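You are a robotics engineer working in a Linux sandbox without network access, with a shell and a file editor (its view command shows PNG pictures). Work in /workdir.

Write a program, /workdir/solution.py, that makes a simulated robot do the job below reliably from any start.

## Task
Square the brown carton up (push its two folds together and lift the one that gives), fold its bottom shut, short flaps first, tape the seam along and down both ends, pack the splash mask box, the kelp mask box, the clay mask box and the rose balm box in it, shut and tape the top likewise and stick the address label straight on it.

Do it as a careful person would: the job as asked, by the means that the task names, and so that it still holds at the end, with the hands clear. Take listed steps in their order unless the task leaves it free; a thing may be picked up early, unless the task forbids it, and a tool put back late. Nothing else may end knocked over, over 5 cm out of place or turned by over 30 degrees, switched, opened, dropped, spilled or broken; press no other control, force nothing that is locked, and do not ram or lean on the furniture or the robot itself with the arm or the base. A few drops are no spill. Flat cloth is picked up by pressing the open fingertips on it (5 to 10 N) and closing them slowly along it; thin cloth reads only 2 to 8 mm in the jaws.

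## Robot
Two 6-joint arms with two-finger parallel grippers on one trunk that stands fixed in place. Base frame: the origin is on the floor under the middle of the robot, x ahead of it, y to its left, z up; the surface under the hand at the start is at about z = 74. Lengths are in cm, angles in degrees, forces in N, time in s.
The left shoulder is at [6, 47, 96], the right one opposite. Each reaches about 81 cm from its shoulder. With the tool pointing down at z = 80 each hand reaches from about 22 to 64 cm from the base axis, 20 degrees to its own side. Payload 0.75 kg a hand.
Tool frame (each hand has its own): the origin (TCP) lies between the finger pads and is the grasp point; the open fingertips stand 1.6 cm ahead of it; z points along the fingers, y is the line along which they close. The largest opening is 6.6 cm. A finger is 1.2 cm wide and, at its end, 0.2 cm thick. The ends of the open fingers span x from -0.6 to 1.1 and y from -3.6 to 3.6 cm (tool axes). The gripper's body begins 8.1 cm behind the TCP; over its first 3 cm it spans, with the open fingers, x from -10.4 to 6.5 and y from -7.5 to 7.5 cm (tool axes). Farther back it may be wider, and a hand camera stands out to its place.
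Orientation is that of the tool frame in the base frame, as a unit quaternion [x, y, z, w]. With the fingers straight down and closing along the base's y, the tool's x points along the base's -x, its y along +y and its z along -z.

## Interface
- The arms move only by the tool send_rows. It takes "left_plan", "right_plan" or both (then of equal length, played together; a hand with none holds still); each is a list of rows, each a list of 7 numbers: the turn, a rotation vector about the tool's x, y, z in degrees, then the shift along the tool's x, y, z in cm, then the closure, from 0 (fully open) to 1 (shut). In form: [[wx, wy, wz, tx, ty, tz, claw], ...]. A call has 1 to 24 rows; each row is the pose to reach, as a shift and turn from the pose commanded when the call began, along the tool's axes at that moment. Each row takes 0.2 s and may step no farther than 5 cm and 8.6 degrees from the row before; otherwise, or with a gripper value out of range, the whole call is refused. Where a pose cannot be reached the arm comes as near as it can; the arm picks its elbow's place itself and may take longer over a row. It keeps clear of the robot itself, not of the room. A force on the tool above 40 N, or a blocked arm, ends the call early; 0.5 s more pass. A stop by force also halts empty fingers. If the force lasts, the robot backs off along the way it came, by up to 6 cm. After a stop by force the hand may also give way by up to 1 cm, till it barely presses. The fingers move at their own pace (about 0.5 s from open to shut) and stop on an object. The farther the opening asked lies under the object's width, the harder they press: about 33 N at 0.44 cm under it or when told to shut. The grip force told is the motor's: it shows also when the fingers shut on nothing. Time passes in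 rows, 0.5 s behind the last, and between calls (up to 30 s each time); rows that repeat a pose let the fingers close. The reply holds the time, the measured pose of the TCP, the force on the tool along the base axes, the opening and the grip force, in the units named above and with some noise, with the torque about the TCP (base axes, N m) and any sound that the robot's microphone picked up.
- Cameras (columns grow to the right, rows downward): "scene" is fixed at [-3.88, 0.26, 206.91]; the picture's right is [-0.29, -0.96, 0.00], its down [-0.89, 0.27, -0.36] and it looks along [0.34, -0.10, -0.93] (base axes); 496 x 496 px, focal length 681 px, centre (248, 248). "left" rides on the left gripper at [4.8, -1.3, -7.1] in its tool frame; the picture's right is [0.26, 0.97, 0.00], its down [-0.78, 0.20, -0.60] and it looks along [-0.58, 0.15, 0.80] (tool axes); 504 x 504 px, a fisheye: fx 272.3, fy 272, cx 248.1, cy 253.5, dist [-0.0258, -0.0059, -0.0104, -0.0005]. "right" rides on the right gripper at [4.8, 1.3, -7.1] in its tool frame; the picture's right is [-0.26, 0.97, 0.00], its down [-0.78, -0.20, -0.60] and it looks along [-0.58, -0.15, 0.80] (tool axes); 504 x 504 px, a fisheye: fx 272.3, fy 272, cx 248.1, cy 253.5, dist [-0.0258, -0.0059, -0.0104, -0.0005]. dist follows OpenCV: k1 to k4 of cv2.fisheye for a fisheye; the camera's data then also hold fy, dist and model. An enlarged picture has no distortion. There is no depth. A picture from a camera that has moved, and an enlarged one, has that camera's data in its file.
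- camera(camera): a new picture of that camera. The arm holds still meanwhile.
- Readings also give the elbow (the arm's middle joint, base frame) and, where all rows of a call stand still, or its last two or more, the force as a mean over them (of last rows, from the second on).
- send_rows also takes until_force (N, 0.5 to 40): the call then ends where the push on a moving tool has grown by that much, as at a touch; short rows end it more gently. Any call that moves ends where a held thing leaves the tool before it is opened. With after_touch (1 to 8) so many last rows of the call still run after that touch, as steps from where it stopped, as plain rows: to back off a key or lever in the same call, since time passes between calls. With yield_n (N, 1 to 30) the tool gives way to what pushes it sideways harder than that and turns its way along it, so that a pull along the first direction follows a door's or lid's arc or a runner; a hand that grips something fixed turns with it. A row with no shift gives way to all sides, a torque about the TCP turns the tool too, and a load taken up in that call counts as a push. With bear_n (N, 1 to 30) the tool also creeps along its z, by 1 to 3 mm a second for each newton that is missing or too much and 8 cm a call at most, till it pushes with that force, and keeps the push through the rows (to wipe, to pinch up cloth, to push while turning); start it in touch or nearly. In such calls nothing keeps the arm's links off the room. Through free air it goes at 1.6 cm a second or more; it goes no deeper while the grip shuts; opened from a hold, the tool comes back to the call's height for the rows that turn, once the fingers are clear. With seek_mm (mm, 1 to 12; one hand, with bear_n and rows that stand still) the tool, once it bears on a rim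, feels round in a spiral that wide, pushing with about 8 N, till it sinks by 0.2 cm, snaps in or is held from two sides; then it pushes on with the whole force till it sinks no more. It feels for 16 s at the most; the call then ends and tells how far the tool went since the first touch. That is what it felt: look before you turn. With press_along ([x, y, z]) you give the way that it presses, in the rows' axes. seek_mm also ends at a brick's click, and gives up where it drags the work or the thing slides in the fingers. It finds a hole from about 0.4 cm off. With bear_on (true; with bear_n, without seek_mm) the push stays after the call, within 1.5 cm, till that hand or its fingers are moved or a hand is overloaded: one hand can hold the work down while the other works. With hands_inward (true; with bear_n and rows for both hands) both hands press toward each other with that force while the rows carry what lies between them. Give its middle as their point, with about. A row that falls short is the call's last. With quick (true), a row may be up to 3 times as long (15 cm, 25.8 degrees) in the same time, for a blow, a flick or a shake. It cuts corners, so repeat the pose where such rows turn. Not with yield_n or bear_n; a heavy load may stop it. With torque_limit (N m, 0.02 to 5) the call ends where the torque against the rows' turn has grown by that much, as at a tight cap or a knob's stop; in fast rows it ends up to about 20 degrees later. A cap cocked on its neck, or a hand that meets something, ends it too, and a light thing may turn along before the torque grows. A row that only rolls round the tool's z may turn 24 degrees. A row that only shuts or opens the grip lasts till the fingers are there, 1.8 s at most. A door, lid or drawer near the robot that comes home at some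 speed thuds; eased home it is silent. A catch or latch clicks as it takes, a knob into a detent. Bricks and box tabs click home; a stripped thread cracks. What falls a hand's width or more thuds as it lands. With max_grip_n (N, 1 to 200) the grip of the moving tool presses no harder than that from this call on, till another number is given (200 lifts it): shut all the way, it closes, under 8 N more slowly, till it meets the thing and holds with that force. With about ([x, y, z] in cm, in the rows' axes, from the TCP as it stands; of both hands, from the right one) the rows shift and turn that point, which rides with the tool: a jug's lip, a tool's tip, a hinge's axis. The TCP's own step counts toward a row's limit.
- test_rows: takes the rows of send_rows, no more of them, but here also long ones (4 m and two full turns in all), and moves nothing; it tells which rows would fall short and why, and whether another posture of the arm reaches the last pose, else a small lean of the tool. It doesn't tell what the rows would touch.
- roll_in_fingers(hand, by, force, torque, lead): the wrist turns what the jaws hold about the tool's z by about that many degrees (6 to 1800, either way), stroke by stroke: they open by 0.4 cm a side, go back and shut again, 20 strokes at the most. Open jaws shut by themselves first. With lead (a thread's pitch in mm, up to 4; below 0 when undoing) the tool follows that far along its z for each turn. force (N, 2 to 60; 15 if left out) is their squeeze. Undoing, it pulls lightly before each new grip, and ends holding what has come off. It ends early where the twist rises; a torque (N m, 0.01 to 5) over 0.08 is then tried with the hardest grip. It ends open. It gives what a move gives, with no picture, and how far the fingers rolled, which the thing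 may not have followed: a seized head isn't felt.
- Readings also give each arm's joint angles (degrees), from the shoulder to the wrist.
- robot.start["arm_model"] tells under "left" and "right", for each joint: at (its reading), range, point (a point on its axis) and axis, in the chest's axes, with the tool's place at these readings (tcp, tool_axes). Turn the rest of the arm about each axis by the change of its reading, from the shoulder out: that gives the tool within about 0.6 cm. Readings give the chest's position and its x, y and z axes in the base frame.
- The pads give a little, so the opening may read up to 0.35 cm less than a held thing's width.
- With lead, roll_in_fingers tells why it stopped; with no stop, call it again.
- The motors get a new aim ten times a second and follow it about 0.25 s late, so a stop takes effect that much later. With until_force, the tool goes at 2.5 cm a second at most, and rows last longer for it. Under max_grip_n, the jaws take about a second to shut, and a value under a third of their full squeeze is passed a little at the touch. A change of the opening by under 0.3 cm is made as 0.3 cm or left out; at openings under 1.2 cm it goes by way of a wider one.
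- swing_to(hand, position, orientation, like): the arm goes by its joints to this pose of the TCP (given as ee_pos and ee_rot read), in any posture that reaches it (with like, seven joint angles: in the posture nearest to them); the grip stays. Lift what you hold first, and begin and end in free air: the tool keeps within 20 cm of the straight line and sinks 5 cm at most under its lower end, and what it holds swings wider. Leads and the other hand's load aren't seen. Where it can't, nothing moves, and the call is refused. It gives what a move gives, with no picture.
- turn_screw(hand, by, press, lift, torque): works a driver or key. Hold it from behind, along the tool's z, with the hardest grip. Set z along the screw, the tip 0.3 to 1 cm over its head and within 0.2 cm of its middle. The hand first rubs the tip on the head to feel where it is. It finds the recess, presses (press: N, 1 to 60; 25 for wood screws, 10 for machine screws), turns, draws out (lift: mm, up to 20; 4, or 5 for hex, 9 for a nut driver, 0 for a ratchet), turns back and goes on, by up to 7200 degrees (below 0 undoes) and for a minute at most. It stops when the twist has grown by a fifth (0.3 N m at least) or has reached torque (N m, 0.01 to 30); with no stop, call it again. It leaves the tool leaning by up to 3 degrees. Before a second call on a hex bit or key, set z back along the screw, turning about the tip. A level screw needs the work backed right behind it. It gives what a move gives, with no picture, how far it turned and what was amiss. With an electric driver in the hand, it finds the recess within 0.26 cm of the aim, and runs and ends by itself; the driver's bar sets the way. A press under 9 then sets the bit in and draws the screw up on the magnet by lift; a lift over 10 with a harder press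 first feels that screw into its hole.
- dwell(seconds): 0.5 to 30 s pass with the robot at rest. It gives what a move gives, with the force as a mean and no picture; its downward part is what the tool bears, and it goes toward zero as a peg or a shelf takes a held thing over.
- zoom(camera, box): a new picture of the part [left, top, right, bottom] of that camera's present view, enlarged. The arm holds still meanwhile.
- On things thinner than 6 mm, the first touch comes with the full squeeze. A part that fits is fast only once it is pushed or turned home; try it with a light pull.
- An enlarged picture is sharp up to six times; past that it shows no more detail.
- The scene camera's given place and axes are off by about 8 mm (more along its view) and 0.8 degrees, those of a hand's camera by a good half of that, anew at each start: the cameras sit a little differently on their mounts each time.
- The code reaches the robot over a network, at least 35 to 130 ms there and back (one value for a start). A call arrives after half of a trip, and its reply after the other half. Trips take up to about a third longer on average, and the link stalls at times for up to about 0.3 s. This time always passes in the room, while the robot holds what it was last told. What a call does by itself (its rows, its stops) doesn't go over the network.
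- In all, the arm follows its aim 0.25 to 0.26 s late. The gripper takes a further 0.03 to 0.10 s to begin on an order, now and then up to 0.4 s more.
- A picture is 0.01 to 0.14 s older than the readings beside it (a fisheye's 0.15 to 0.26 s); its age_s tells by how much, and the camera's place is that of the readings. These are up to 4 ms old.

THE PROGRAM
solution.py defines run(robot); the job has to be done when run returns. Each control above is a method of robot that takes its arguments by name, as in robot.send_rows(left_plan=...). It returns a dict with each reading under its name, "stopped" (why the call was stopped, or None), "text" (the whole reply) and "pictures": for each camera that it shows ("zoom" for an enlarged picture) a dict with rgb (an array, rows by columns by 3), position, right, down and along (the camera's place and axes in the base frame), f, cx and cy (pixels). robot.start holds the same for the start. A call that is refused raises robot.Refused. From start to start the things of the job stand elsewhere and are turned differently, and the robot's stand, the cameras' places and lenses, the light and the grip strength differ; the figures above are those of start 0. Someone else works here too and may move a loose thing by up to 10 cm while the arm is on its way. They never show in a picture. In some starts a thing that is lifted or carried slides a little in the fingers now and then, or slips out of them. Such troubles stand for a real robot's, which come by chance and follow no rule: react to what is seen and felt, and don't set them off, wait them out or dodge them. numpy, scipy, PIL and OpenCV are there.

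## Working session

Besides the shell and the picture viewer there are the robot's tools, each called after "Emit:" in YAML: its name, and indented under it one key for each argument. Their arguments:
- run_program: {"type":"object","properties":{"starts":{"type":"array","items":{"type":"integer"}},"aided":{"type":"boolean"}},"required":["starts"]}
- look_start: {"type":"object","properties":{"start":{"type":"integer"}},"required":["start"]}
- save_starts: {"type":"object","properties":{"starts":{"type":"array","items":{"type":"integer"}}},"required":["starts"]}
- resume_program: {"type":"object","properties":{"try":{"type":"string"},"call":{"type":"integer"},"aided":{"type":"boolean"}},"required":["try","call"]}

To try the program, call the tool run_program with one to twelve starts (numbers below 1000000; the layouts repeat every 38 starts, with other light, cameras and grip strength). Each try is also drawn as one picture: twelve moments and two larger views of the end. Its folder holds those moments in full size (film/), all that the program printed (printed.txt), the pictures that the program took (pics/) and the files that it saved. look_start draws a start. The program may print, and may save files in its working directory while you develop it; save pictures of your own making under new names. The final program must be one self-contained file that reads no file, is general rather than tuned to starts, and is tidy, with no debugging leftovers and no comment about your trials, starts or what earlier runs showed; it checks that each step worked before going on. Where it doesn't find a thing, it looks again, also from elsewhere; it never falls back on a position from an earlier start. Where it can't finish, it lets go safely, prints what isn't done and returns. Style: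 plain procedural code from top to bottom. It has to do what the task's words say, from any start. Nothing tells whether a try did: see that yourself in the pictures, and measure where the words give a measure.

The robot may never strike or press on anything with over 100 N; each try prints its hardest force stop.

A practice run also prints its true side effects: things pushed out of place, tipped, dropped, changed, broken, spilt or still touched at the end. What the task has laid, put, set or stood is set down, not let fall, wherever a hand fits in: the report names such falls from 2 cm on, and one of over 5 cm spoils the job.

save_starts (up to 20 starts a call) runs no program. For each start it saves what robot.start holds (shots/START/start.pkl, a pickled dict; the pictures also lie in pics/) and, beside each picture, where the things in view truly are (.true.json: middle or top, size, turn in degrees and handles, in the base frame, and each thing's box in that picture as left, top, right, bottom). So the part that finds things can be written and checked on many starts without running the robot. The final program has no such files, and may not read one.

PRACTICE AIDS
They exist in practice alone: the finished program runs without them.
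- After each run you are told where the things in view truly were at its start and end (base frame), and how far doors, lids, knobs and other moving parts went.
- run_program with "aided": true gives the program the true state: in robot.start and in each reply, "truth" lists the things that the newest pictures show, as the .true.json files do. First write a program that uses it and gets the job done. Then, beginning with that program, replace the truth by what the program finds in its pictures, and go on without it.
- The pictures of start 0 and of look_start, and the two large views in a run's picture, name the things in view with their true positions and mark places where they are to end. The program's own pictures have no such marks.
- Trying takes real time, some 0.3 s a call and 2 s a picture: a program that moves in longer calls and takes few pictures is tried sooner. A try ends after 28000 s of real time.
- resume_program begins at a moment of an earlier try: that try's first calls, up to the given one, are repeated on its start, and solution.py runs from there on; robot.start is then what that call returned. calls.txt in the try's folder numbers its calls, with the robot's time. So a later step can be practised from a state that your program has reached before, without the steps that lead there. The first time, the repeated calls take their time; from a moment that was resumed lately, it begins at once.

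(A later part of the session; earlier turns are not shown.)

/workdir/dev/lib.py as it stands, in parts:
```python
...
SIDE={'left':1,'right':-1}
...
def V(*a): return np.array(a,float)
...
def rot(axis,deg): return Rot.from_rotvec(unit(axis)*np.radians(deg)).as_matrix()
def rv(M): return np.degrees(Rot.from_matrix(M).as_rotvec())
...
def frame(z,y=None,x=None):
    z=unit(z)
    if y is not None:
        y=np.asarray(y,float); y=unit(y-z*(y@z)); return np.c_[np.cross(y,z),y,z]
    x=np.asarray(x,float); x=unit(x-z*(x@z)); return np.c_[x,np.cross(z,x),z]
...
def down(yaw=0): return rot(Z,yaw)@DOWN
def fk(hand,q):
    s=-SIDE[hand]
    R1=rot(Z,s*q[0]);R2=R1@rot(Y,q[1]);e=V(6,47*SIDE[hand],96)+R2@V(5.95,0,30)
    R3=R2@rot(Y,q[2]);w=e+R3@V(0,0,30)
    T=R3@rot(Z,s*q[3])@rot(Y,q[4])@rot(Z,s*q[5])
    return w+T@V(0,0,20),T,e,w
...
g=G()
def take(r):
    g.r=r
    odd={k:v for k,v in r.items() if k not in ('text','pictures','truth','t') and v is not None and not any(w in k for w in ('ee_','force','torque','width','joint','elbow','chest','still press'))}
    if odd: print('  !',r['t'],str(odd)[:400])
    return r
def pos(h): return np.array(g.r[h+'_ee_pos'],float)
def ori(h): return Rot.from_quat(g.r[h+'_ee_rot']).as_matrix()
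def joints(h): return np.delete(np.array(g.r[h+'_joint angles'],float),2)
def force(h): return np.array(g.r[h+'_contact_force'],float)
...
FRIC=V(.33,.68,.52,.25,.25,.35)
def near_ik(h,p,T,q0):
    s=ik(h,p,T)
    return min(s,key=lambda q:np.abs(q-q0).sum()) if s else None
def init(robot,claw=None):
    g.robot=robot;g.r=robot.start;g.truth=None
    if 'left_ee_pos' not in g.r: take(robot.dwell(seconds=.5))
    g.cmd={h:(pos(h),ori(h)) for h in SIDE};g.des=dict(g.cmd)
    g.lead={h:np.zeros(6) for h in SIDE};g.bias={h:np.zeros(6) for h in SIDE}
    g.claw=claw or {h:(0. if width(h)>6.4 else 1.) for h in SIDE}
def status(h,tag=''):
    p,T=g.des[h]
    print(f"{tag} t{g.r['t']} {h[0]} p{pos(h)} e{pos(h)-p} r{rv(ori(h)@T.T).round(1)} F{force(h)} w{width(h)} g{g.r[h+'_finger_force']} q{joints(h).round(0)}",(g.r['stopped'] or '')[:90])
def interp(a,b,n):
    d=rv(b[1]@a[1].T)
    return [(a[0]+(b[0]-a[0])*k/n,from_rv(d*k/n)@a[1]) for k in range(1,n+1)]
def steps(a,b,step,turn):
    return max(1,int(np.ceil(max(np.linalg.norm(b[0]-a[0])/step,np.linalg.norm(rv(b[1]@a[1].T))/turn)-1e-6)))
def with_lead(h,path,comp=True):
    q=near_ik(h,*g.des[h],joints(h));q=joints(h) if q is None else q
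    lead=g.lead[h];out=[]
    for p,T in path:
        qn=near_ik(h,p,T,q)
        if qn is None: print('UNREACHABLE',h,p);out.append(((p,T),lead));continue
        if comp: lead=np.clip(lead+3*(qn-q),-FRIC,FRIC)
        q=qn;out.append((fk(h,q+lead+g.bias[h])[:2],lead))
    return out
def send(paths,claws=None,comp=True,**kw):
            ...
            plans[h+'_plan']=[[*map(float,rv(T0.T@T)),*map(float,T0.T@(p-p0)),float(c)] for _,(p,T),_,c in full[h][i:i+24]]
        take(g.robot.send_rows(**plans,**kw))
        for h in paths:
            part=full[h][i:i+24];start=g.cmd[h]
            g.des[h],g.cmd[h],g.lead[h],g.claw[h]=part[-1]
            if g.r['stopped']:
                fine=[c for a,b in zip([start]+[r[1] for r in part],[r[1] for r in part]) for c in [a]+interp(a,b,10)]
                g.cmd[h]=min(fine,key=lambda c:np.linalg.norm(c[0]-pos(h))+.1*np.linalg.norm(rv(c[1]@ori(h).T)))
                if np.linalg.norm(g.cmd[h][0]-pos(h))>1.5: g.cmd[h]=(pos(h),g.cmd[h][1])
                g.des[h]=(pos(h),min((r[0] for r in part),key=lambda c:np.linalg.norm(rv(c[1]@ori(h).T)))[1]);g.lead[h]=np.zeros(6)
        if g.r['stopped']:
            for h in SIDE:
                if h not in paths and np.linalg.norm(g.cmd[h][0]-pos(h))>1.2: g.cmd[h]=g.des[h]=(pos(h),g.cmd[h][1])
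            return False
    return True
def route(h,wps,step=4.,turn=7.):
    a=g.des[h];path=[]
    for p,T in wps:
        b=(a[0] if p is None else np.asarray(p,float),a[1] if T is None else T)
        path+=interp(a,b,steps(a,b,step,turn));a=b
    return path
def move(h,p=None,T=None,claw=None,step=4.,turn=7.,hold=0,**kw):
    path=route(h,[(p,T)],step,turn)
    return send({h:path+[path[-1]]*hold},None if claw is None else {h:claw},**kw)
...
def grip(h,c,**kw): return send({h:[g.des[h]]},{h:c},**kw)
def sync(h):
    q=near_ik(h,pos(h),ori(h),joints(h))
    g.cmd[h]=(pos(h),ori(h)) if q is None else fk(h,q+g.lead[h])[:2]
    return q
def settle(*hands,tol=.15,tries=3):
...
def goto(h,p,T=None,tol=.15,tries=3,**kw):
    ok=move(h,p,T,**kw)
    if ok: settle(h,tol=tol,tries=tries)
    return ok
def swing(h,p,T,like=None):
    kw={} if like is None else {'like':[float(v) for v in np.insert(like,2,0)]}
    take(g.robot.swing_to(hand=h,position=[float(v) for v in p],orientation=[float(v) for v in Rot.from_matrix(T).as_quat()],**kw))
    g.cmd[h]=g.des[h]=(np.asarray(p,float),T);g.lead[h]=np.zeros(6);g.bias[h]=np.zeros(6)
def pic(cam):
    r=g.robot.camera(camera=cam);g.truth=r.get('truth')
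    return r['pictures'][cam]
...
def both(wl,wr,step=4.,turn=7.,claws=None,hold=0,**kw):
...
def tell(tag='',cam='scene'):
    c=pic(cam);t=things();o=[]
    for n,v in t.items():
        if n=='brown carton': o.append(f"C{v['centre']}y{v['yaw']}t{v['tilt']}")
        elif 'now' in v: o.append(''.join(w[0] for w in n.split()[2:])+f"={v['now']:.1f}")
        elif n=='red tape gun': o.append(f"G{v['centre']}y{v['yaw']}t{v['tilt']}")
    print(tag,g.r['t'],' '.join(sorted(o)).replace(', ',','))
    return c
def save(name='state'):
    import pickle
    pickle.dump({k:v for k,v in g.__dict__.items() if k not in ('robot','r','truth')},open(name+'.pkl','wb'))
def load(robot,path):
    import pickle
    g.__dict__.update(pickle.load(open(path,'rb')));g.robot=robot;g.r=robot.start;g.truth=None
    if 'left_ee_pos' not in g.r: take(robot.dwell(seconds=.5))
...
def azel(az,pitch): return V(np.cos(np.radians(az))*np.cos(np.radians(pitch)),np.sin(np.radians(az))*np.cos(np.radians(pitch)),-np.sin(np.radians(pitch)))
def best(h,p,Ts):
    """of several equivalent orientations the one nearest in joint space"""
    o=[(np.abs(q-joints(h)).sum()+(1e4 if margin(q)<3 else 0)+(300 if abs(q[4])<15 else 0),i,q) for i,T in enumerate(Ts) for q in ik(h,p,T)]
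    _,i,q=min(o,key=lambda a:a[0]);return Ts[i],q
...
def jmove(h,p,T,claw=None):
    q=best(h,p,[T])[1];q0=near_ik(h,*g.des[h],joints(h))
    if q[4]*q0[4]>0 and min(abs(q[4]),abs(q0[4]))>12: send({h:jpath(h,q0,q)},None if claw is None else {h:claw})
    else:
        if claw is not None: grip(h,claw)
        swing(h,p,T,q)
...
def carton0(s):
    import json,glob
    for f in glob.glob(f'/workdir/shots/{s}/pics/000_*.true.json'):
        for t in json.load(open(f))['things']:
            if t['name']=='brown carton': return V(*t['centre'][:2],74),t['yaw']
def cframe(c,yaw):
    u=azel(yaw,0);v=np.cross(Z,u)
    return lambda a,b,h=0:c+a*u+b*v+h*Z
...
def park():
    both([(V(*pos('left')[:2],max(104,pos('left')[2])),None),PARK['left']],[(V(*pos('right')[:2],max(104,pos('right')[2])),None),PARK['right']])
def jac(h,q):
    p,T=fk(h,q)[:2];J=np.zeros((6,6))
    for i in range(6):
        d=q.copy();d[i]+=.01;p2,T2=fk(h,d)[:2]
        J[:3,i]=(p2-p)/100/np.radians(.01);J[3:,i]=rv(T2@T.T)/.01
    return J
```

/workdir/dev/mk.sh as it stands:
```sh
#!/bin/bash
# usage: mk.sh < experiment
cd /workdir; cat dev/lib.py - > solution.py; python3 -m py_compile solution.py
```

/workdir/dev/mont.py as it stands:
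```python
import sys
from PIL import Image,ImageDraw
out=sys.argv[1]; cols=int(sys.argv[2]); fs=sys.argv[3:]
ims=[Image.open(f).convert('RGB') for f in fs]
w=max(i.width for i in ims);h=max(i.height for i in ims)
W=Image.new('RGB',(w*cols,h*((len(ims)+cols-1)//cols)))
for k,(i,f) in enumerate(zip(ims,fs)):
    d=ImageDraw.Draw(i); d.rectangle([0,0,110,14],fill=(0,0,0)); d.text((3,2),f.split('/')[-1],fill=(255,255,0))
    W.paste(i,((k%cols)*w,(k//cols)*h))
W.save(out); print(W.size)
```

```bash
cd /workdir; cat >> dev/kfit.py <<'E'
import matplotlib; matplotlib.use('Agg')
E
python3 - <<'E'
import sys,glob,pickle;sys.path.insert(0,'/workdir/dev')
from lib import *
out=pickle.load(open(sorted(glob.glob('runs/*/k.pkl'))[-1],'rb'))
D=[];Tq=[]
for h,c,p,T,q,F,M in out:
    qc=near_ik(h,*c,q);qm=near_ik(h,p,T,q)
    tau=-jac(h,qm).T@np.r_[F,M];D.append(qc-qm);Tq.append(tau)
D=np.array(D);Tq=np.array(Tq)
dD=np.diff(D,axis=0);dT=np.diff(Tq,axis=0)
for j in range(6):
    m=np.abs(dT[:,j])>np.percentile(np.abs(dT[:,j]),50)
    print(j,np.sort(dT[m,j]/dD[m,j]))
for i in range(0,11): print(out[i][2]-out[i][1][0],D[i],Tq[i],out[i][5])
E
grep -m3 "changed by as much" runs/02*/printed.txt | cut -c1-400 | head -3;  grep -o "stopped in row [0-9]* ([a-z ]*): [^']*" runs/*/printed.txt | cut -d: -f3- | sort | uniq -c | sort -rn | head
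```

```text
0 [-5.46 -2.92 -0.53  0.41  0.78  0.79  0.97  1.03  1.07  1.1   1.1   1.16  1.21  1.26  1.33  1.34  1.97  2.19  2.34  2.87  3.72  3.91  4.17  6.16 54.69]
1 [-46.23 -23.91 -18.22 -15.5  -11.47 -10.61 -10.01   1.71   1.9    2.16   2.18   2.71   3.24   3.28   3.35   3.36   3.77   4.04   4.05   4.31   4.54   4.62   4.65   4.67
   4.74]
2 [-10.26  -3.55  -3.51  -2.63  -1.88  -1.45   0.56   1.13   1.2    1.53   1.67   1.73   1.82   2.22   2.49   2.7    2.81   2.98   3.01   3.3    4.08   4.25   4.4    6.33
   7.82]
3 [-0.64 -0.43 -0.38 -0.22 -0.19 -0.19 -0.07 -0.05  0.02  0.03  0.11  0.16  0.16  0.16  0.2   0.67  0.69  0.69  0.93  1.09  1.26  1.37  1.56  3.08 39.14]
4 [-3.44 -0.54  0.38  0.38  0.4   0.51  0.54  0.65  0.81  0.86  1.06  1.24  1.4   1.41  1.54  1.54  1.64  1.68  1.94  2.37  3.76  4.25  5.54  7.15 14.48]
5 [-0.33 -0.19 -0.19 -0.19 -0.05 -0.05 -0.04 -0.03 -0.03 -0.02 -0.01 -0.01 -0.01  0.02  0.02  0.02  0.03  0.1   0.11  0.11  0.21  0.23  0.26  0.32  0.46]
[0.12 0.03 0.35] [ 0.5   0.83 -0.11 -0.58  0.46  1.02] [0.02 0.24 0.27 0.09 0.   0.07] [ 0.27 -0.22  0.92]
[0.29 0.41 0.31] [ 0.05  0.46  0.34 -1.01  0.15  0.87] [ 0.1   0.3   0.34  0.03  0.07 -0.  ] [0.66 0.06 0.83]
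[ 0.38  0.4  -0.02] [ 0.09 -0.18  0.31 -0.85  1.    0.57] [-0.02  0.17  0.58 -0.02  0.27 -0.01] [ 0.99  0.94 -0.38]
[-0.04  0.18  0.27] [ 0.11  0.52  0.08 -1.45 -0.5   1.44] [ 0.   -0.06  0.53  0.02  0.32  0.02] [ 1.18  0.83 -1.41]
[0.77 0.31 1.21] [ 0.86  2.3   0.54 -1.23 -1.44  1.64] [ 0.73  5.9   1.78  0.25 -0.48  0.02] [-0.31 -3.69 23.4 ]
[-0.16 -0.7   1.19] [ 1.17  2.9  -1.08 -0.86 -2.11  1.37] [ 1.36  6.43 -3.06  0.51 -3.32  0.03] [ -9.3  -13.72  35.15]
[-0.21  1.22  1.2 ] [-1.79  2.33  0.4  -1.72 -1.77  0.58] [-1.89  6.33  1.39 -0.68 -0.91 -0.05] [-7.38  3.09 26.29]
[0.   0.   0.01] [ 0.5   0.35 -0.72 -1.71  1.34  2.51] [-0.12  2.03  0.13 -0.06 -0.47 -0.02] [-1.93 -0.89  9.15]
[-0.21  0.24  0.51] [-0.09  1.43 -0.84 -1.95  0.44  2.38] [-0.58  4.96 -0.53 -0.23 -1.59 -0.05] [-7.13 -2.73 23.94]
[-0.23  0.26  0.53] [-0.2   1.5  -0.91 -1.78  0.53  1.99] [-0.26  1.43  0.25 -0.07 -0.22  0.02] [-1.4   0.    6.01]
[-0.31  0.3   0.27] [-0.29  0.8  -0.58 -2.2   0.28  2.53] [-0.06 -0.11  0.6  -0.02  0.31 -0.  ] [ 1.28  1.31 -1.58]
runs/022_start24/printed.txt:touch t9.2 l p[31.71 -5.25 77.86] e[0. 0. 0.] r[-0.7 -0.3  0.1] F[ 1.1 -1.1  1.6] w6.52 g0.0 q[ 70.  44.  98.  60. -23.  48.] stopped in row 7 (left hand): the force on the tool changed by as much as was asked; the c
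runs/022_start24/printed.txt:pin t18.7 l p[35.76 -5.37 78.2 ] e[0. 0. 0.] r[-1.  -0.7 -0.2] F[-0.1  0.1  2.4] w6.55 g0.0 q[ 66.  45.  94.  56. -20.  48.] stopped in row 5 (left hand): the force on the tool changed by as much as was asked; the c
runs/022_start24/printed.txt: t28.3 r p[ 42.41 -31.6   75.25] e[0. 0. 0.] r[ 0.4 -0.3 -0.1] F[-1.   0.7  4.8] w0.0 g23.1 q[ 11.  31. 116.  45.  36. -27.] stopped in row 8 (right hand): the force on the tool changed by as much as was asked; the 
      4  the force on the tool passed its limit at 40 N (the readings are from after the stop); the commanded pose is now the measured one
      4  the force on the tool passed its limit at 40 N (the readings
      4  the force on the tool changed by as much as was asked; the commanded pose now lies on the row
      4  the arm was blocked (hand on something outside); the comman
      3  the force on the tool passed its limit at 50 N (the readings are from after the stop); the commanded pose is now the measured one
      3  the force on the tool passed its limit at 40 N (the reading
      3  the force on the tool changed by as much as was asked; the c
      3  the force on the tool changed by as much as was asked; the 
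      2  the force on the tool passed its limit at 41 N (the readings
      1  the force on the tool passed its limit at 48 N (the readings are from after the stop); the commanded pose is now the measured one
```

```bash
cd /workdir; python3 - <<'E'
s=open('/workdir/dev/lib.py').read()
s=s.replace("'chest','still press'))}","'chest','still press','stops so far','stopped in'))}").replace("str(odd)[:400]","str(odd)[:230]")
s=s.replace("""                if np.linalg.norm(g.cmd[h][0]-pos(h))>1.5: g.cmd[h]=(pos(h),g.cmd[h][1])
""","""                if np.linalg.norm(g.cmd[h][0]-pos(h))>1.5 or 'now the measured' in g.r['stopped']: g.cmd[h]=(pos(h),ori(h))
""").replace("g.cmd[h]=g.des[h]=(pos(h),g.cmd[h][1])","g.cmd[h]=g.des[h]=(pos(h),ori(h))")
open('/workdir/dev/lib.py','w').write(s)
E
dev/mk.sh <<'E'
import pickle
def run(robot):
    init(robot);park();out=[]
    def rec(h,tag):
        out.append((h,tag,g.cmd[h],pos(h),ori(h),joints(h),V(*g.r[h+'_mean force']),V(*g.r[h+'_torque']),g.r['stopped']))
    for k,(h,p,T) in enumerate((('right',V(62,-30,74),frame(azel(20,60),x=-Z)),('left',V(30,5,74),frame(azel(-90,70),y=Y)))):
        p=p-1.6*T[:,2]
        move(h,p+V(0,0,20),T,claw=0);move(h,p+V(0,0,4));p=p+Z*abs(T[2,1])*3.5;goto(h,p+V(0,0,1));move(h,p+V(0,0,-.5),step=.3,comp=False)
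        p,T=g.des[h];q=near_ik(h,p,T,joints(h))
        for j,a in enumerate((1.2,.4,.4,2,1,3)):
            for s in (1,-1,1,-1,0):
                d=q.copy();d[j]+=s*a
                send({h:[fk(h,d)[:2]]*4},comp=False);rec(h,(k,j))
        move(h,p+V(0,0,20),T);park()
    pickle.dump(out,open('k.pkl','wb'))
E
```

```text
(no output)
```

Emit:
run_program:
  starts: [24]
  aided: true

```text
start 24: the program ran to its end; ended at 114 s after 78 calls; force stops 0; side effects: none; picture: runs/031_start24/film.png
truly, at the start (base frame, cm): brown carton middle [46.2, -3.3, 74.2], turned -90.0 degrees; splash mask box middle [47.6, 17.2, 76.3], turned 78.0 degrees; brown carton inside top [41.2, -3.3, 81.8], turned -90.0 degrees; kelp mask box middle [65.0, 14.0, 75.8], turned 129.0 degrees; clay mask box middle [46.6, 33.3, 76.3], turned -170.0 degrees; rose balm box middle [32.3, 23.3, 75.6], turned 86.0 degrees; address label middle [57.7, 27.8, 81.5], turned -90.0 degrees; brown carton front bottom flap middle [36.8, -3.3, 74.2], turned to 0.0 degrees (shut 90.0, open 0.0); brown carton back bottom flap middle [36.8, -18.2, 75.1], turned to 0.0 degrees (shut 90.0, open 0.0); brown carton left bottom flap middle [37.2, 0.3, 74.8], turned to 0.0 degrees (shut 90.0, open 0.0); brown carton back wall middle [46.2, -18.2, 75.1], turned to 178.0 degrees (shut 90.0, open 0.0); brown carton left wall middle [46.2, 0.3, 74.8], turned to 2.0 degrees (shut 90.0, open 0.0); label feeder middle [60.3, 27.7, 77.7], turned -90.0 degrees; small pink bowl middle [38.2, 51.7, 75.8], turned -90.0 degrees; brown carton front top flap middle [55.6, -3.3, 74.2], turned to 0.0 degrees (shut 90.0, open 0.0); brown carton left top flap middle [55.2, 0.3, 74.8],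 turned to 0.0 degrees (shut 90.0, open 0.0)
truly, at the end (base frame, cm): brown carton middle [46.2, -3.2, 74.2], turned -90.0 degrees; splash mask box middle [47.6, 17.2, 76.3], turned 78.0 degrees; brown carton inside top [41.3, -3.2, 81.8], turned -90.0 degrees; kelp mask box middle [65.0, 14.0, 75.8], turned 129.0 degrees; clay mask box middle [46.6, 33.3, 76.3], turned -170.0 degrees; rose balm box middle [32.3, 23.3, 75.6], turned 86.0 degrees; address label middle [57.7, 27.8, 81.5], turned -90.0 degrees; brown carton back bottom flap middle [36.8, -18.2, 75.1], turned to 0.0 degrees (shut 90.0, open 0.0); red tape gun middle [48.6, -44.4, 76.9], turned 10.0 degrees; brown carton back wall middle [46.2, -18.2, 75.1], turned to 178.0 degrees (shut 90.0, open 0.0); small pink bowl middle [38.2, 51.7, 75.8], turned -90.0 degrees; label feeder middle [60.3, 27.7, 77.7], turned -90.0 degrees; brown carton left bottom flap middle [37.2, 0.3, 74.8], turned to 0.0 degrees (shut 90.0, open 0.0); brown carton back top flap middle [55.6, -18.2, 75.1], turned to 0.5 degrees (shut 90.0, open 0.0); kelp oil vial middle [34.7, 59.2, 76.8], turned -90.0 degrees; pink massage stone middle [48.2, 56.8, 78.5], turned -90.0 degrees
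truly, parts that move: brown carton front bottom flap turns from 90 (shut) to 0 (open) degrees: 0 at the start, 0 to 0 on the way, 0 at the end; brown carton back bottom flap turns from 90 (shut) to 0 (open) degrees: 0 at the start, 0 to 0 on the way, 0 at the end; brown carton left bottom flap turns from 90 (shut) to 0 (open) degrees: 0 at the start, 0 to 0 on the way, 0 at the end; brown carton back wall turns from 90 (shut) to 0 (open) degrees: 178 at the start, 178 to 178 on the way, 178 at the end; brown carton left wall turns from 90 (shut) to 0 (open) degrees: 2 at the start, 2 to 2 on the way, 2 at the end; brown carton front top flap turns from 90 (shut) to 0 (open) degrees: 0 at the start, 0 to 0 on the way, 0 at the end; brown carton left top flap turns from 90 (shut) to 0 (open) degrees: 0 at the start, 0 to 0 on the way, 0 at the end; brown carton back top flap turns from 90 (shut) to 0 (open) degrees: 0 at the start, 0 to 0.5 on the way, 0.5 at the end
```

```bash
cd /workdir; cat > dev/kfit.py <<'E'
import sys,glob,pickle;sys.path.insert(0,'/workdir/dev')
from lib import *
out=pickle.load(open(sorted(glob.glob('runs/*/k.pkl'))[-1],'rb'))
D=[];Tq=[]
for h,tag,c,p,T,q,F,M,st in out:
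    qc=near_ik(h,*c,q);qm=near_ik(h,p,T,q)
    tau=-jac(h,qm).T@np.r_[F,M];D.append(qc-qm);Tq.append(tau)
D=np.array(D);Tq=np.array(Tq)
n=len(D)//2
for k in range(2):
  s=slice(k*n,k*n+n);print(out[k*n][6])
  for j in range(6):
    A=np.c_[D[s,j],np.ones(n)];c=np.linalg.lstsq(A,Tq[s,j],rcond=None)[0]
    print(k,j,'Nm/deg %.3f Nm/rad %.0f off %.2f deg rms %.3f span %.2f'%(c[0],np.degrees(c[0]),-c[1]/c[0],np.std(A@c-Tq[s,j]),np.ptp(Tq[s,j])), D[k*n+5*j:k*n+5*j+5,j],Tq[k*n+5*j:k*n+5*j+5,j])
E
python3 dev/kfit.py
```

```text
[-2.7  -1.93  3.18]
0 0 Nm/deg 1.018 Nm/rad 58 off -0.09 deg rms 0.195 span 2.58 [ 0.86 -0.11  1.13 -1.25  0.04] [ 0.64  0.02  1.37 -1.2   0.15]
0 1 Nm/deg 1.094 Nm/rad 63 off -1.14 deg rms 0.825 span 2.61 [ 0.81  0.03  0.76 -0.03  0.33] [2.86 0.79 2.14 2.18 0.92]
0 2 Nm/deg 1.116 Nm/rad 64 off -0.23 deg rms 0.595 span 2.65 [ 0.77 -0.05  0.8  -0.02  0.48] [ 1.25 -0.29  0.96 -0.24  0.36]
0 3 Nm/deg 0.057 Nm/rad 3 off -1.39 deg rms 0.090 span 0.38 [ 0.32 -0.1   0.68 -0.69  0.47] [ 0.15 -0.04  0.19 -0.03  0.19]
0 4 Nm/deg 0.576 Nm/rad 33 off -0.66 deg rms 0.242 span 1.25 [ 0.06 -0.92  0.19 -0.81  0.27] [0.88 0.06 0.99 0.16 0.49]
0 5 Nm/deg -0.001 Nm/rad -0 off 53.97 deg rms 0.069 span 0.28 [ 0.37 -0.32  0.38  0.14 -0.14] [ 0.22  0.01  0.15 -0.03  0.09]
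[-0.54  0.92  0.67]
1 0 Nm/deg -0.013 Nm/rad -1 off 0.26 deg rms 0.101 span 0.46 [ 0.22 -0.09  0.29 -0.01  0.24] [-0.03 -0.12 -0.1  -0.09  0.  ]
1 1 Nm/deg 0.198 Nm/rad 11 off 0.07 deg rms 0.127 span 0.49 [ 0.58 -0.28  0.4  -0.44  0.05] [ 0.08 -0.07  0.22 -0.2  -0.2 ]
1 2 Nm/deg 1.044 Nm/rad 60 off 0.44 deg rms 0.184 span 1.23 [ 0.62 -0.11  0.71 -0.05  0.27] [ 0.14 -0.68  0.29 -0.38  0.12]
1 3 Nm/deg -0.017 Nm/rad -1 off 1.31 deg rms 0.030 span 0.13 [ 0.05 -0.54 -0.03 -0.38  0.05] [ 0.05  0.02 -0.01  0.05  0.03]
1 4 Nm/deg 0.157 Nm/rad 9 off 0.18 deg rms 0.139 span 0.58 [-0.42 -0.82 -0.24 -0.42 -0.42] [-0.08 -0.17 -0.11  0.04  0.01]
1 5 Nm/deg 0.033 Nm/rad 2 off -0.19 deg rms 0.024 span 0.12 [ 0.46 -0.4   0.39  0.1   0.37] [ 0.02 -0.06  0.02  0.02  0.04]
```

```bash
cd /workdir; python3 - <<'E'
s=open('/workdir/dev/lib.py').read()
a=s.index('def with_lead(');b=s.index('def route(')
s=s[:a]+'''STIFF=V(1.05,4,3.3,.5,1.2,.3)
def sag(h,q,F):
    if not np.any(F): return 0
    T=fk(h,q)[1];return jac(h,q).T@np.r_[F,np.cross(T[:,2]*.016,F)]/STIFF
def with_lead(h,path,comp,F):
    q=near_ik(h,*g.des[h],joints(h));q=joints(h) if q is None else q
    lead=g.lead[h];out=[]
    for (p,T),f in zip(path,F):
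        qn=near_ik(h,p,T,q)
        if qn is None: print('UNREACHABLE',h,p);out.append(((p,T),lead));continue
        if comp: lead=np.clip(lead+3*(qn-q),-FRIC,FRIC)
        q=qn;out.append((fk(h,q+lead+sag(h,q,f))[:2],lead))
    return out
def send(paths,claws=None,comp=True,push=None,**kw):
    n=max(len(v) for v in paths.values());rows={}
    for h,path in paths.items():
        path=path+[path[-1]]*(n-len(path))
        cl=(claws or {}).get(h,g.claw[h])
        cl=list(cl)+[cl[-1]]*(n-len(cl)) if hasattr(cl,'__len__') else [cl]*n
        F=np.asarray((push or {}).get(h,g.push[h]),float)
        if F.ndim==1: F=[g.push[h]+(F-g.push[h])*(k+1)/n for k in range(n)]
        g.push[h]=F[-1]
        rows[h]=[(d,c,l,k) for d,(c,l),k in zip(path,with_lead(h,path,comp,F),cl)]
    prev={h:(g.des[h],g.cmd[h],g.lead[h],g.claw[h]) for h in paths};full={h:[] for h in paths}
    for i in range(n):
        m=max(steps(prev[h][1],rows[h][i][1],4.9,8.5) for h in paths)
        for h in paths:
            r=rows[h][i]
            full[h]+=[(d,c,r[2],r[3]) for d,c in zip(interp(prev[h][0],r[0],m),interp(prev[h][1],r[1],m))];prev[h]=r
    n=len(full[h])
    for i in range(0,n,24):
        plans={}
        for h in paths:
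            p0,T0=g.cmd[h]
            plans[h+'_plan']=[[*map(float,rv(T0.T@T)),*map(float,T0.T@(p-p0)),float(c)] for _,(p,T),_,c in full[h][i:i+24]]
        take(g.robot.send_rows(**plans,**kw))
        for h in paths:
            part=full[h][i:i+24];start=g.cmd[h]
            g.des[h],g.cmd[h],g.lead[h],g.claw[h]=part[-1]
            if g.r['stopped']:
                fine=[c for a,b in zip([start]+[r[1] for r in part],[r[1] for r in part]) for c in [a]+interp(a,b,10)]
                g.cmd[h]=min(fine,key=lambda c:np.linalg.norm(c[0]-pos(h))+.1*np.linalg.norm(rv(c[1]@ori(h).T)))
                if np.linalg.norm(g.cmd[h][0]-pos(h))>1.5 or 'now the measured' in g.r['stopped']: g.cmd[h]=(pos(h),ori(h))
                g.des[h]=(pos(h),min((r[0] for r in part),key=lambda c:np.linalg.norm(rv(c[1]@ori(h).T)))[1]);g.lead[h]=np.zeros(6)
        if g.r['stopped']:
            for h in SIDE:
                g.push[h]=np.zeros(3)
                if h not in paths and np.linalg.norm(g.cmd[h][0]-pos(h))>1.2: g.cmd[h]=g.des[h]=(pos(h),ori(h))
            return False
        if any(np.any(g.push[h]) for h in paths):
            import pickle
            for h in paths: pickle.dump((h,g.cmd[h],g.lead[h],pos(h),ori(h),joints(h),force(h),V(*g.r[h+'_torque'])),open('contact.pkl','ab'))
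    return True
'''+s[b:]
s=s.replace("g.bias={h:np.zeros(6) for h in SIDE}","g.push={h:np.zeros(3) for h in SIDE}").replace(";g.bias[h]=np.zeros(6)","")
s=s.replace("fk(h,q+g.lead[h])[:2]","fk(h,q+g.lead[h]+sag(h,q,g.push[h]))[:2]")
s+='''def thing0(s,name):
    import json,glob
    for f in glob.glob(f'/workdir/shots/{s}/pics/000_*.true.json'):
        for t in json.load(open(f))['things']:
            if t['name']==name: return t
def carry(h,c,yaw,c2,yaw2,z=76.6):
    T=best(h,V(*c[:2],z),[down(yaw),down(yaw+180)])[0]
    move(h,V(*c[:2],90),T,claw=0);goto(h,V(*c[:2],82));move(h,V(*c[:2],z));grip(h,1);move(h,V(*c[:2],86))
    move(h,V(*c2[:2],86),rot(Z,yaw2-yaw)@T);move(h,V(*c2[:2],z+.1),step=2);grip(h,0);move(h,V(*c2[:2],90))
'''
open('/workdir/dev/lib.py','w').write(s)
E
dev/mk.sh <<'E'
def run(robot):
    init(robot);park()
    t=thing0(24,'splash mask box');carry('left',t['centre'],t['yaw'],(40.5,30),90)
    c,yaw=carton0(24);P=cframe(c,yaw)
    TL=frame(azel(-90,66),x=-Z);TR=frame(azel(90,60),x=-Z)
    oL=TL@V(1.1,0,1.6);oR=TR@V(1.1,0,1.6)
    pl=P(-13,-.5);pr=P(27.5,-.5)
    jmove('left',pl-oL+V(0,0,10),TL);jmove('right',pr-oR+V(0,0,10),TR)
    both([(pl-oL+V(0,0,1),None)],[(pr-oR+V(0,0,1),None)]);settle('left','right')
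    both([(pl-oL,None)],[(pr-oR,None)],step=.3,push={'left':-8*Z,'right':-8*Z},hold=2)
    z0={}
    for h,o in (('left',oL),('right',oR)):
        status(h,'touch');z0[h]=pos(h)[2];print(z0[h]+o[2])
    both([(pl-oL+V(0,0,1.5),None)],[(pr-oR+V(0,0,1.5),None)],step=.5,push={'left':0*Z,'right':0*Z})
    g.z0=z0;g.k=dict(pl=pl-oL,pr=pr-oR,TL=TL,TR=TR,oL=oL,oR=oR)
    save();tell()
E
```

```text
(no output)
```

Emit:
run_program:
  starts: [24]
  aided: true

```text
start 24: the program ran to its end; ended at 35 s after 22 calls; force stops 0; side effects: none; picture: runs/032_start24/film.png
truly, at the start (base frame, cm): brown carton middle [46.2, -3.3, 74.2], turned -90.0 degrees; splash mask box middle [47.6, 17.2, 76.3], turned 78.0 degrees; brown carton inside top [41.2, -3.3, 81.8], turned -90.0 degrees; kelp mask box middle [65.0, 14.0, 75.8], turned 129.0 degrees; clay mask box middle [46.6, 33.3, 76.3], turned -170.0 degrees; rose balm box middle [32.3, 23.3, 75.6], turned 86.0 degrees; address label middle [57.7, 27.8, 81.5], turned -90.0 degrees; brown carton front bottom flap middle [36.8, -3.3, 74.2], turned to 0.0 degrees (shut 90.0, open 0.0); brown carton back bottom flap middle [36.8, -18.2, 75.1], turned to 0.0 degrees (shut 90.0, open 0.0); brown carton left bottom flap middle [37.2, 0.3, 74.8], turned to 0.0 degrees (shut 90.0, open 0.0); brown carton back wall middle [46.2, -18.2, 75.1], turned to 178.0 degrees (shut 90.0, open 0.0); brown carton left wall middle [46.2, 0.3, 74.8], turned to 2.0 degrees (shut 90.0, open 0.0); label feeder middle [60.3, 27.7, 77.7], turned -90.0 degrees; small pink bowl middle [38.2, 51.7, 75.8], turned -90.0 degrees; brown carton front top flap middle [55.6, -3.3, 74.2], turned to 0.0 degrees (shut 90.0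, open 0.0); brown carton left top flap middle [55.2, 0.3, 74.8], turned to 0.0 degrees (shut 90.0, open 0.0)
truly, at the end (base frame, cm): brown carton middle [46.2, -3.3, 74.2], turned -90.0 degrees; splash mask box middle [40.8, 29.9, 76.3], turned 90.0 degrees; brown carton inside top [41.2, -3.3, 81.8], turned -90.0 degrees; kelp mask box middle [65.0, 14.0, 75.8], turned 129.0 degrees; clay mask box middle [47.7, 33.6, 76.3], turned -163.0 degrees; rose balm box middle [32.3, 23.3, 75.6], turned 86.0 degrees; address label middle [57.7, 27.8, 81.5], turned -90.0 degrees; brown carton left wall middle [46.2, 0.3, 74.8], turned to 2.0 degrees (shut 90.0, open 0.0); brown carton right wall middle [46.2, -21.8, 74.4], turned to 2.0 degrees (shut 90.0, open 0.0); brown carton left bottom flap middle [37.2, 0.3, 74.8], turned to 0.0 degrees (shut 90.0, open 0.0); brown carton back wall middle [46.2, -18.2, 75.1], turned to 178.0 degrees (shut 90.0, open 0.0); brown carton right top flap middle [55.2, -21.8, 74.4], turned to -0.0 degrees (shut 90.0, open 0.0); brown carton right bottom flap middle [37.2, -21.8, 74.4], turned to -0.0 degrees (shut 90.0, open 0.0); brown carton left top flap middle [55.2, 0.3, 74.8], turned to 0.0 degrees (shut 90.0, open 0.0); red tape gun middle [48.6, -44.4, 76.9], turned 10.0 degrees; brown carton front bottom flap middle [36.8, -3.3, 74.2], turned to 0.0 degrees (shut 90.0, open 0.0)
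truly, parts that move: brown carton front bottom flap turns from 90 (shut) to 0 (open) degrees: 0 at the start, 0 to 0 on the way, 0 at the end; brown carton back bottom flap turns from 90 (shut) to 0 (open) degrees: 0 at the start, 0 to 0 on the way, 0 at the end; brown carton left bottom flap turns from 90 (shut) to 0 (open) degrees: 0 at the start, 0 to 0 on the way, 0 at the end; brown carton back wall turns from 90 (shut) to 0 (open) degrees: 178 at the start, 178 to 178 on the way, 178 at the end; brown carton left wall turns from 90 (shut) to 0 (open) degrees: 2 at the start, 2 to 2 on the way, 2 at the end; brown carton front top flap turns from 90 (shut) to 0 (open) degrees: 0 at the start, 0 to 0 on the way, 0 at the end; brown carton left top flap turns from 90 (shut) to 0 (open) degrees: 0 at the start, 0 to 0 on the way, 0 at the end; brown carton back top flap turns from 90 (shut) to 0 (open) degrees: 0 at the start, 0 to 0 on the way, 0 at the end
touch t33.1 l p[45.61  9.38 76.2 ] e[-0.09  0.03  0.29] r[-0.1  0.3  0. ] F[-3.4  2.2 17.9] w6.59 g1.2 q[ 37.  46.  82.  30.  42. -74.] 
74.29091696038846
touch t33.1 r p[ 46.12 -30.88  75.61] e[ 0.42 -0.23 -0.33] r[-0.3 -0.8  0. ] F[0.3 0.6 5. ] w6.59 g0.1 q[   9.   36.  107.   47.   42. -119.] 
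73.6743593539449
 34.3 C[46.2,-3.3,74.2]y-90.0t0 G[48.6,-44.4,76.9]y10.0t0 bbf=0.0 btf=0.0 bw=178.0 fbf=0.0 ftf=0.0 lbf=0.0 ltf=0.0 lw=2.0
```

```bash
cd /workdir; dev/mk.sh <<'E'
def run(robot):
    load(robot,'/workdir/runs/032_start24/state.pkl')
    c,yaw=carton0(24);P=cframe(c,yaw)
    both([(pos('left')+12*Z,None)],[(pos('right')+12*Z,None)],claws={'left':1,'right':1})
    TL=frame(azel(-90,52),x=-X);TR=frame(azel(90,56),x=-X)
    oL=TL@V(.25,0,1.6);oR=TR@V(.25,0,1.6)
    pl=P(-12.5,0);pr=P(27.4,-3)
    jmove('left',pl-oL+V(0,0,10),TL);jmove('right',pr-oR+V(0,0,10),TR)
    both([(pl-oL+V(0,0,1),None)],[(pr-oR+V(0,0,1),None)]);settle('left','right')
    both([(pl-oL,None)],[(pr-oR,None)],step=.3,push={'left':-7*Z,'right':-7*Z},hold=2)
    z0={}
    for h,o in (('left',oL),('right',oR)):
        status(h,'touch');z0[h]=pos(h)[2];print(z0[h]+o[2])
    both([(pl-oL+V(0,0,1.5),None)],[(pr-oR+V(0,0,1.5),None)],step=.5,push={'left':0*Z,'right':0*Z})
    g.z0=z0;g.k=dict(pl=pl-oL,pr=pr-oR,TL=TL,TR=TR,oL=oL,oR=oR)
    save();tell()
    L=V(*(P(-11,0)-oL)[:2],z0['left']+.2);R=V(*(P(25.9,-3)-oR)[:2],z0['right']+.65)
    both([(L+Y,None)],[(R-Y,None)],step=.6);settle('left','right',tol=.08)
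    both([(L,None)],[(R,None)],step=.5,push={'left':-4*Y,'right':4*Y});status('left');status('right');pic('left');pic('right')
    for f in (12,24):
        both([(L,None)],[(R,None)],hold=4,push={'left':-f*Y,'right':f*Y});status('left');status('right');tell()
    for a,f in ((4,24),(7,22),(12,14),(20,8),(30,6),(45,4)):
        r=np.radians(a)
        both([(L,None)],[(R+V(0,14.9*(1-np.cos(r)),14.9*(np.sin(r)-.035)),None)],step=.5,hold=1,push={'left':-f*Y,'right':f*Y});status('left');status('right');tell()
    pic('left');pic('right');save('s45')
E
```

```text
(no output)
```

Emit:
resume_program:
  try: "032_start24"
  call: 22
  aided: true

```text
start 24: the program ran to its end; ended at 69 s after 35 calls; force stops 0; side effects: order carton left is still touched; picture: runs/033_start24/film.png
truly, at the start (base frame, cm): brown carton middle [46.2, -3.3, 74.2], turned -90.0 degrees; splash mask box middle [47.6, 17.2, 76.3], turned 78.0 degrees; brown carton inside top [41.2, -3.3, 81.8], turned -90.0 degrees; kelp mask box middle [65.0, 14.0, 75.8], turned 129.0 degrees; clay mask box middle [46.6, 33.3, 76.3], turned -170.0 degrees; rose balm box middle [32.3, 23.3, 75.6], turned 86.0 degrees; address label middle [57.7, 27.8, 81.5], turned -90.0 degrees; brown carton front bottom flap middle [36.8, -3.3, 74.2], turned to 0.0 degrees (shut 90.0, open 0.0); brown carton back bottom flap middle [36.8, -18.2, 75.1], turned to 0.0 degrees (shut 90.0, open 0.0); brown carton left bottom flap middle [37.2, 0.3, 74.8], turned to 0.0 degrees (shut 90.0, open 0.0); brown carton back wall middle [46.2, -18.2, 75.1], turned to 178.0 degrees (shut 90.0, open 0.0); brown carton left wall middle [46.2, 0.3, 74.8], turned to 2.0 degrees (shut 90.0, open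 0.0); label feeder middle [60.3, 27.7, 77.7], turned -90.0 degrees; small pink bowl middle [38.2, 51.7, 75.8], turned -90.0 degrees; brown carton front top flap middle [55.6, -3.3, 74.2], turned to 0.0 degrees (shut 90.0, open 0.0); brown carton left top flap middle [55.2, 0.3, 74.8], turned to 0.0 degrees (shut 90.0, open 0.0)
truly, at the end (base frame, cm): brown carton middle [46.5, 0.5, 74.2], turned -95.0 degrees; splash mask box middle [40.8, 29.9, 76.3], turned 90.0 degrees; brown carton inside top [41.5, 0.9, 81.8], turned -95.0 degrees; kelp mask box middle [65.0, 14.0, 75.8], turned 129.0 degrees; clay mask box middle [47.7, 33.6, 76.3], turned -163.0 degrees; rose balm box middle [32.3, 23.3, 75.6], turned 86.0 degrees; address label middle [57.7, 27.8, 81.5], turned -90.0 degrees; brown carton left wall middle [46.7, 4.0, 74.8], turned to 2.0 degrees (shut 90.0, open 0.0); brown carton left bottom flap middle [37.8, 4.8, 74.8], turned to 0.0 degrees (shut 90.0, open 0.0); brown carton front bottom flap middle [37.1, 1.3, 74.2], turned to 0.1 degrees (shut 90.0, open 0.0); brown carton left top flap middle [55.7, 3.3, 74.8], turned to 0.0 degrees (shut 90.0, open 0.0); brown carton front top flap middle [55.8, -0.2, 74.2], turned to 0.0 degrees (shut 90.0, open 0.0); brown carton right wall middle [45.0, -17.9, 74.4], turned to 2.0 degrees (shut 90.0, open 0.0); brown carton back wall middle [45.2, -14.4, 75.1], turned to 178.0 degrees (shut 90.0, open 0.0); brown carton right bottom flap middle [36.0, -17.2, 74.4], turned to -0.0 degrees (shut 90.0, open 0.0); brown carton back bottom flap middle [35.9, -13.6, 75.1], turned to 0.0 degrees (shut 90.0, open 0.0)
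truly, parts that move: brown carton front bottom flap turns from 90 (shut) to 0 (open) degrees: 0 at the start, 0 to 0.1 on the way, 0.1 at the end; brown carton back bottom flap turns from 90 (shut) to 0 (open) degrees: 0 at the start, 0 to 0 on the way, 0 at the end; brown carton left bottom flap turns from 90 (shut) to 0 (open) degrees: 0 at the start, 0 to 0 on the way, 0 at the end; brown carton back wall turns from 90 (shut) to 0 (open) degrees: 178 at the start, 178 to 178 on the way, 178 at the end; brown carton left wall turns from 90 (shut) to 0 (open) degrees: 2 at the start, 2 to 2 on the way, 2 at the end; brown carton front top flap turns from 90 (shut) to 0 (open) degrees: 0 at the start, 0 to 0 on the way, 0 at the end; brown carton left top flap turns from 90 (shut) to 0 (open) degrees: 0 at the start, 0 to 0 on the way, 0 at the end; brown carton back top flap turns from 90 (shut) to 0 (open) degrees: 0 at the start, 0 to 0 on the way, 0 at the end
5.97 -7.42  1.69] r[-3.9  1.4 -5.9] F[-2.   1.4  0.1] w0.0 g23.2 q[42. 47. 84. 60. 39. -9.] 
 t57.9 r p[ 40.92 -23.51  76.57] e[-2.53  6.58  0.9 ] r[3.8 1.4 5.3] F[-0.9  0.2 -0.3] w0.0 g21.5 q[ 17.  34. 113.  61.  44. -37.] 
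 57.9 C[46.4,0.5,74.2]y-95.0t0 bbf=0.0 btf=0.0 bw=178.0 fbf=0.1 lbf=0.0 ltf=0.0 lw=2.0 rbf=-0.0 rw=2.0
 t59.3 l p[40.5   1.23 77.72] e[-5.95 -7.46  1.73] r[-3.9  1.4 -5.9] F[-1.1  1.   0.6] w0.0 g23.6 q[42. 47. 84. 60. 39. -9.] 
 t59.3 r p[ 40.88 -23.41  77.44] e[-2.57  6.65  1.25] r[4.1 1.1 6.3] F[ 1.4 -0.2 -1.7] w0.0 g21.8 q[ 17.  33. 113.  60.  45. -37.] 
 59.3 C[46.4,0.5,74.2]y-95.0t0 bbf=0.0 btf=0.0 bw=178.0 fbf=0.1 lbf=0.0 ltf=0.0 lw=2.0 rbf=-0.0 rw=2.0
 t60.6 l p[40.61  1.41 77.65] e[-5.84 -7.28  1.66] r[-3.4  0.9 -6.6] F[-1.8  2.3 -0.1] w0.0 g23.3 q[42. 47. 84. 59. 40. -9.] 
 t60.6 r p[ 40.81 -23.57  78.1 ] e[-2.64  6.41  1.14] r[3.5 1.4 6.2] F[ 2.2  1.3 -1.5] w0.0 g21.7 q[ 17.  32. 113.  58.  45. -35.] 
 60.6 C[46.4,0.5,74.2]y-95.0t0 bbf=0.0 bw=178.0 fbf=0.1 ftf=0.0 lbf=0.0 ltf=0.0 lw=2.0 rbf=-0.0 rw=2.0
 t62.2 l p[43.16  3.59 77.46] e[-3.29 -5.1   1.47] r[-2.7 -0.  -4.2] F[-0.8  0.   0.6] w0.0 g23.4 q[39. 47. 84. 58. 39. -9.] 
 t62.2 r p[ 41.62 -25.52  78.92] e[-1.83  4.25  0.67] r[2.3 1.1 4.3] F[ 1.5  0.7 -1.7] w0.0 g21.4 q[ 15.  30. 113.  55.  46. -32.] 
 62.2 C[46.4,0.5,74.2]y-95.0t0 bbf=0.0 bw=178.0 fbf=0.1 ftf=0.0 lbf=0.0 ltf=0.0 lw=2.0 rbf=-0.0 rw=2.0
 t64.2 l p[44.66  5.4  77.04] e[-1.79 -3.29  1.05] r[-1.6 -0.3 -2.7] F[-0.5  0.4  0. ] w0.0 g23.5 q[36. 47. 84. 56. 39. -9.] 
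 t64.2 r p[ 42.26 -26.55  80.77] e[-1.19  2.65  0.53] r[1.6 0.9 2.7] F[ 0.5 -0.2 -1.6] w0.0 g22.0 q[ 13.  27. 113.  52.  47. -28.] 
 64.2 C[46.4,0.5,74.2]y-95.0t0 bbf=0.0 bw=178.0 fbf=0.1 ftf=0.0 lbf=0.0 ltf=0.0 lw=2.0 rbf=-0.0 rw=2.0
 t66.4 l p[45.11  6.   76.86] e[-1.34 -2.69  0.87] r[-1.5 -0.6 -2.1] F[ 0.4 -1.1  0.6] w0.0 g23.7 q[ 36.  47.  84.  57.  39. -10.] 
 t66.4 r p[ 42.69 -26.37  83.02] e[-0.76  1.73  0.42] r[1.4 0.7 1.8] F[-0.1  1.4 -2.2] w0.0 g21.6 q[ 14.  24. 112.  50.  48. -24.] 
 66.4 C[46.4,0.5,74.2]y-95.0t0 bbf=0.0 bw=178.0 fbf=0.1 ftf=0.0 lbf=0.0 ltf=0.0 lw=2.0 rbf=-0.0 rw=2.0
 t69.0 l p[45.65  6.63 76.79] e[-0.8  -2.06  0.8 ] r[-1.2 -0.6 -1.4] F[ 0.9 -0.3  0.6] w0.0 g23.5 q[35. 47. 84. 56. 39. -9.] 
 t69.0 r p[ 42.87 -24.63  86.03] e[-0.58  1.1   0.35] r[0.9 0.2 1.2] F[-0.1  0.2 -0.6] w0.0 g21.9 q[ 16.  20. 110.  46.  50. -16.] 
 69.0 C[46.5,0.5,74.2]y-95.0t0 bbf=0.0 bw=178.0 fbf=0.1 ftf=0.0 lbf=0.0 ltf=0.0 lw=2.0 rbf=-0.0 rw=2.0
```

```bash
cd /workdir; r=$(ls -d runs/* | sort | tail -1); head -14 $r/printed.txt; python3 dev/mont.py view/a.png 3 $(ls $r/pics/*_left.png | tail -2) $(ls $r/pics/*_scene.png | tail -1) $(ls $r/pics/*_right.png | tail -2)
```

```text
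touch t48.0 l p[46.65 10.27 75.79] e[0.2  0.08 0.53] r[-0.6 -0.3 -0.5] F[-6.7  6.6 17.1] w0.0 g23.3 q[ 31.  47.  88.  58.  39. -14.] 
74.52918279422926
touch t48.0 r p[ 43.5  -31.68  75.02] e[ 0.05 -0.09 -0.31] r[-0.9 -0.3  0.7] F[-0.6 -0.8  4.9] w0.0 g21.4 q[  7.  35. 113.  54.  42. -39.] 
73.69353988391192
 49.2 C[46.2,-3.3,74.2]y-90.0t0 G[48.6,-44.4,76.9]y10.0t0 bbf=0.0 btf=0.0 bw=178.0 fbf=0.0 ftf=0.0 lbf=0.0 ltf=0.0 lw=2.0
 t54.2 l p[46.15  7.72 76.61] e[-0.3  -0.97  0.62] r[-0.7 -0.5 -0.7] F[-2.1  1.8  1.8] w0.0 g23.8 q[ 34.  47.  85.  56.  39. -10.] 
 t54.2 r p[ 43.26 -29.46  75.71] e[-0.19  0.63  0.04] r[0.6 0.1 0. ] F[-1.4 -2.2  1.2] w0.0 g21.5 q[ 10.  34. 114.  57.  42. -38.] 
 t56.1 l p[43.75  4.82 76.92] e[-2.7  -3.87  0.93] r[-1.8  0.3 -3. ] F[-1.5  1.8  1.8] w0.0 g23.6 q[37. 47. 85. 58. 39. -9.] 
 t56.1 r p[ 42.4  -26.84  76.1 ] e[-1.05  3.25  0.43] r[1.8 0.8 2.6] F[-1.8 -2.1  0.3] w0.0 g21.2 q[ 13.  34. 113.  58.  43. -37.] 
 56.1 C[46.2,0.1,74.2]y-94.0t0 bbf=0.0 bw=178.0 fbf=0.1 ftf=0.0 lbf=0.0 ltf=0.0 lw=2.0 rbf=-0.0 rw=2.0
 t57.9 l p[40.48  1.27 77.68] e[-5.97 -7.42  1.69] r[-3.9  1.4 -5.9] F[-2.   1.4  0.1] w0.0 g23.2 q[42. 47. 84. 60. 39. -9.] 
 t57.9 r p[ 40.92 -23.51  76.57] e[-2.53  6.58  0.9 ] r[3.8 1.4 5.3] F[-0.9  0.2 -0.3] w0.0 g21.5 q[ 17.  34. 113.  61.  44. -37.] 
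 57.9 C[46.4,0.5,74.2]y-95.0t0 bbf=0.0 btf=0.0 bw=178.0 fbf=0.1 lbf=0.0 ltf=0.0 lw=2.0 rbf=-0.0 rw=2.0
 t59.3 l p[40.5   1.23 77.72] e[-5.95 -7.46  1.73] r[-3.9  1.4 -5.9] F[-1.1  1.   0.6] w0.0 g23.6 q[42. 47. 84. 60. 39. -9.] 
(1512, 1008)
```

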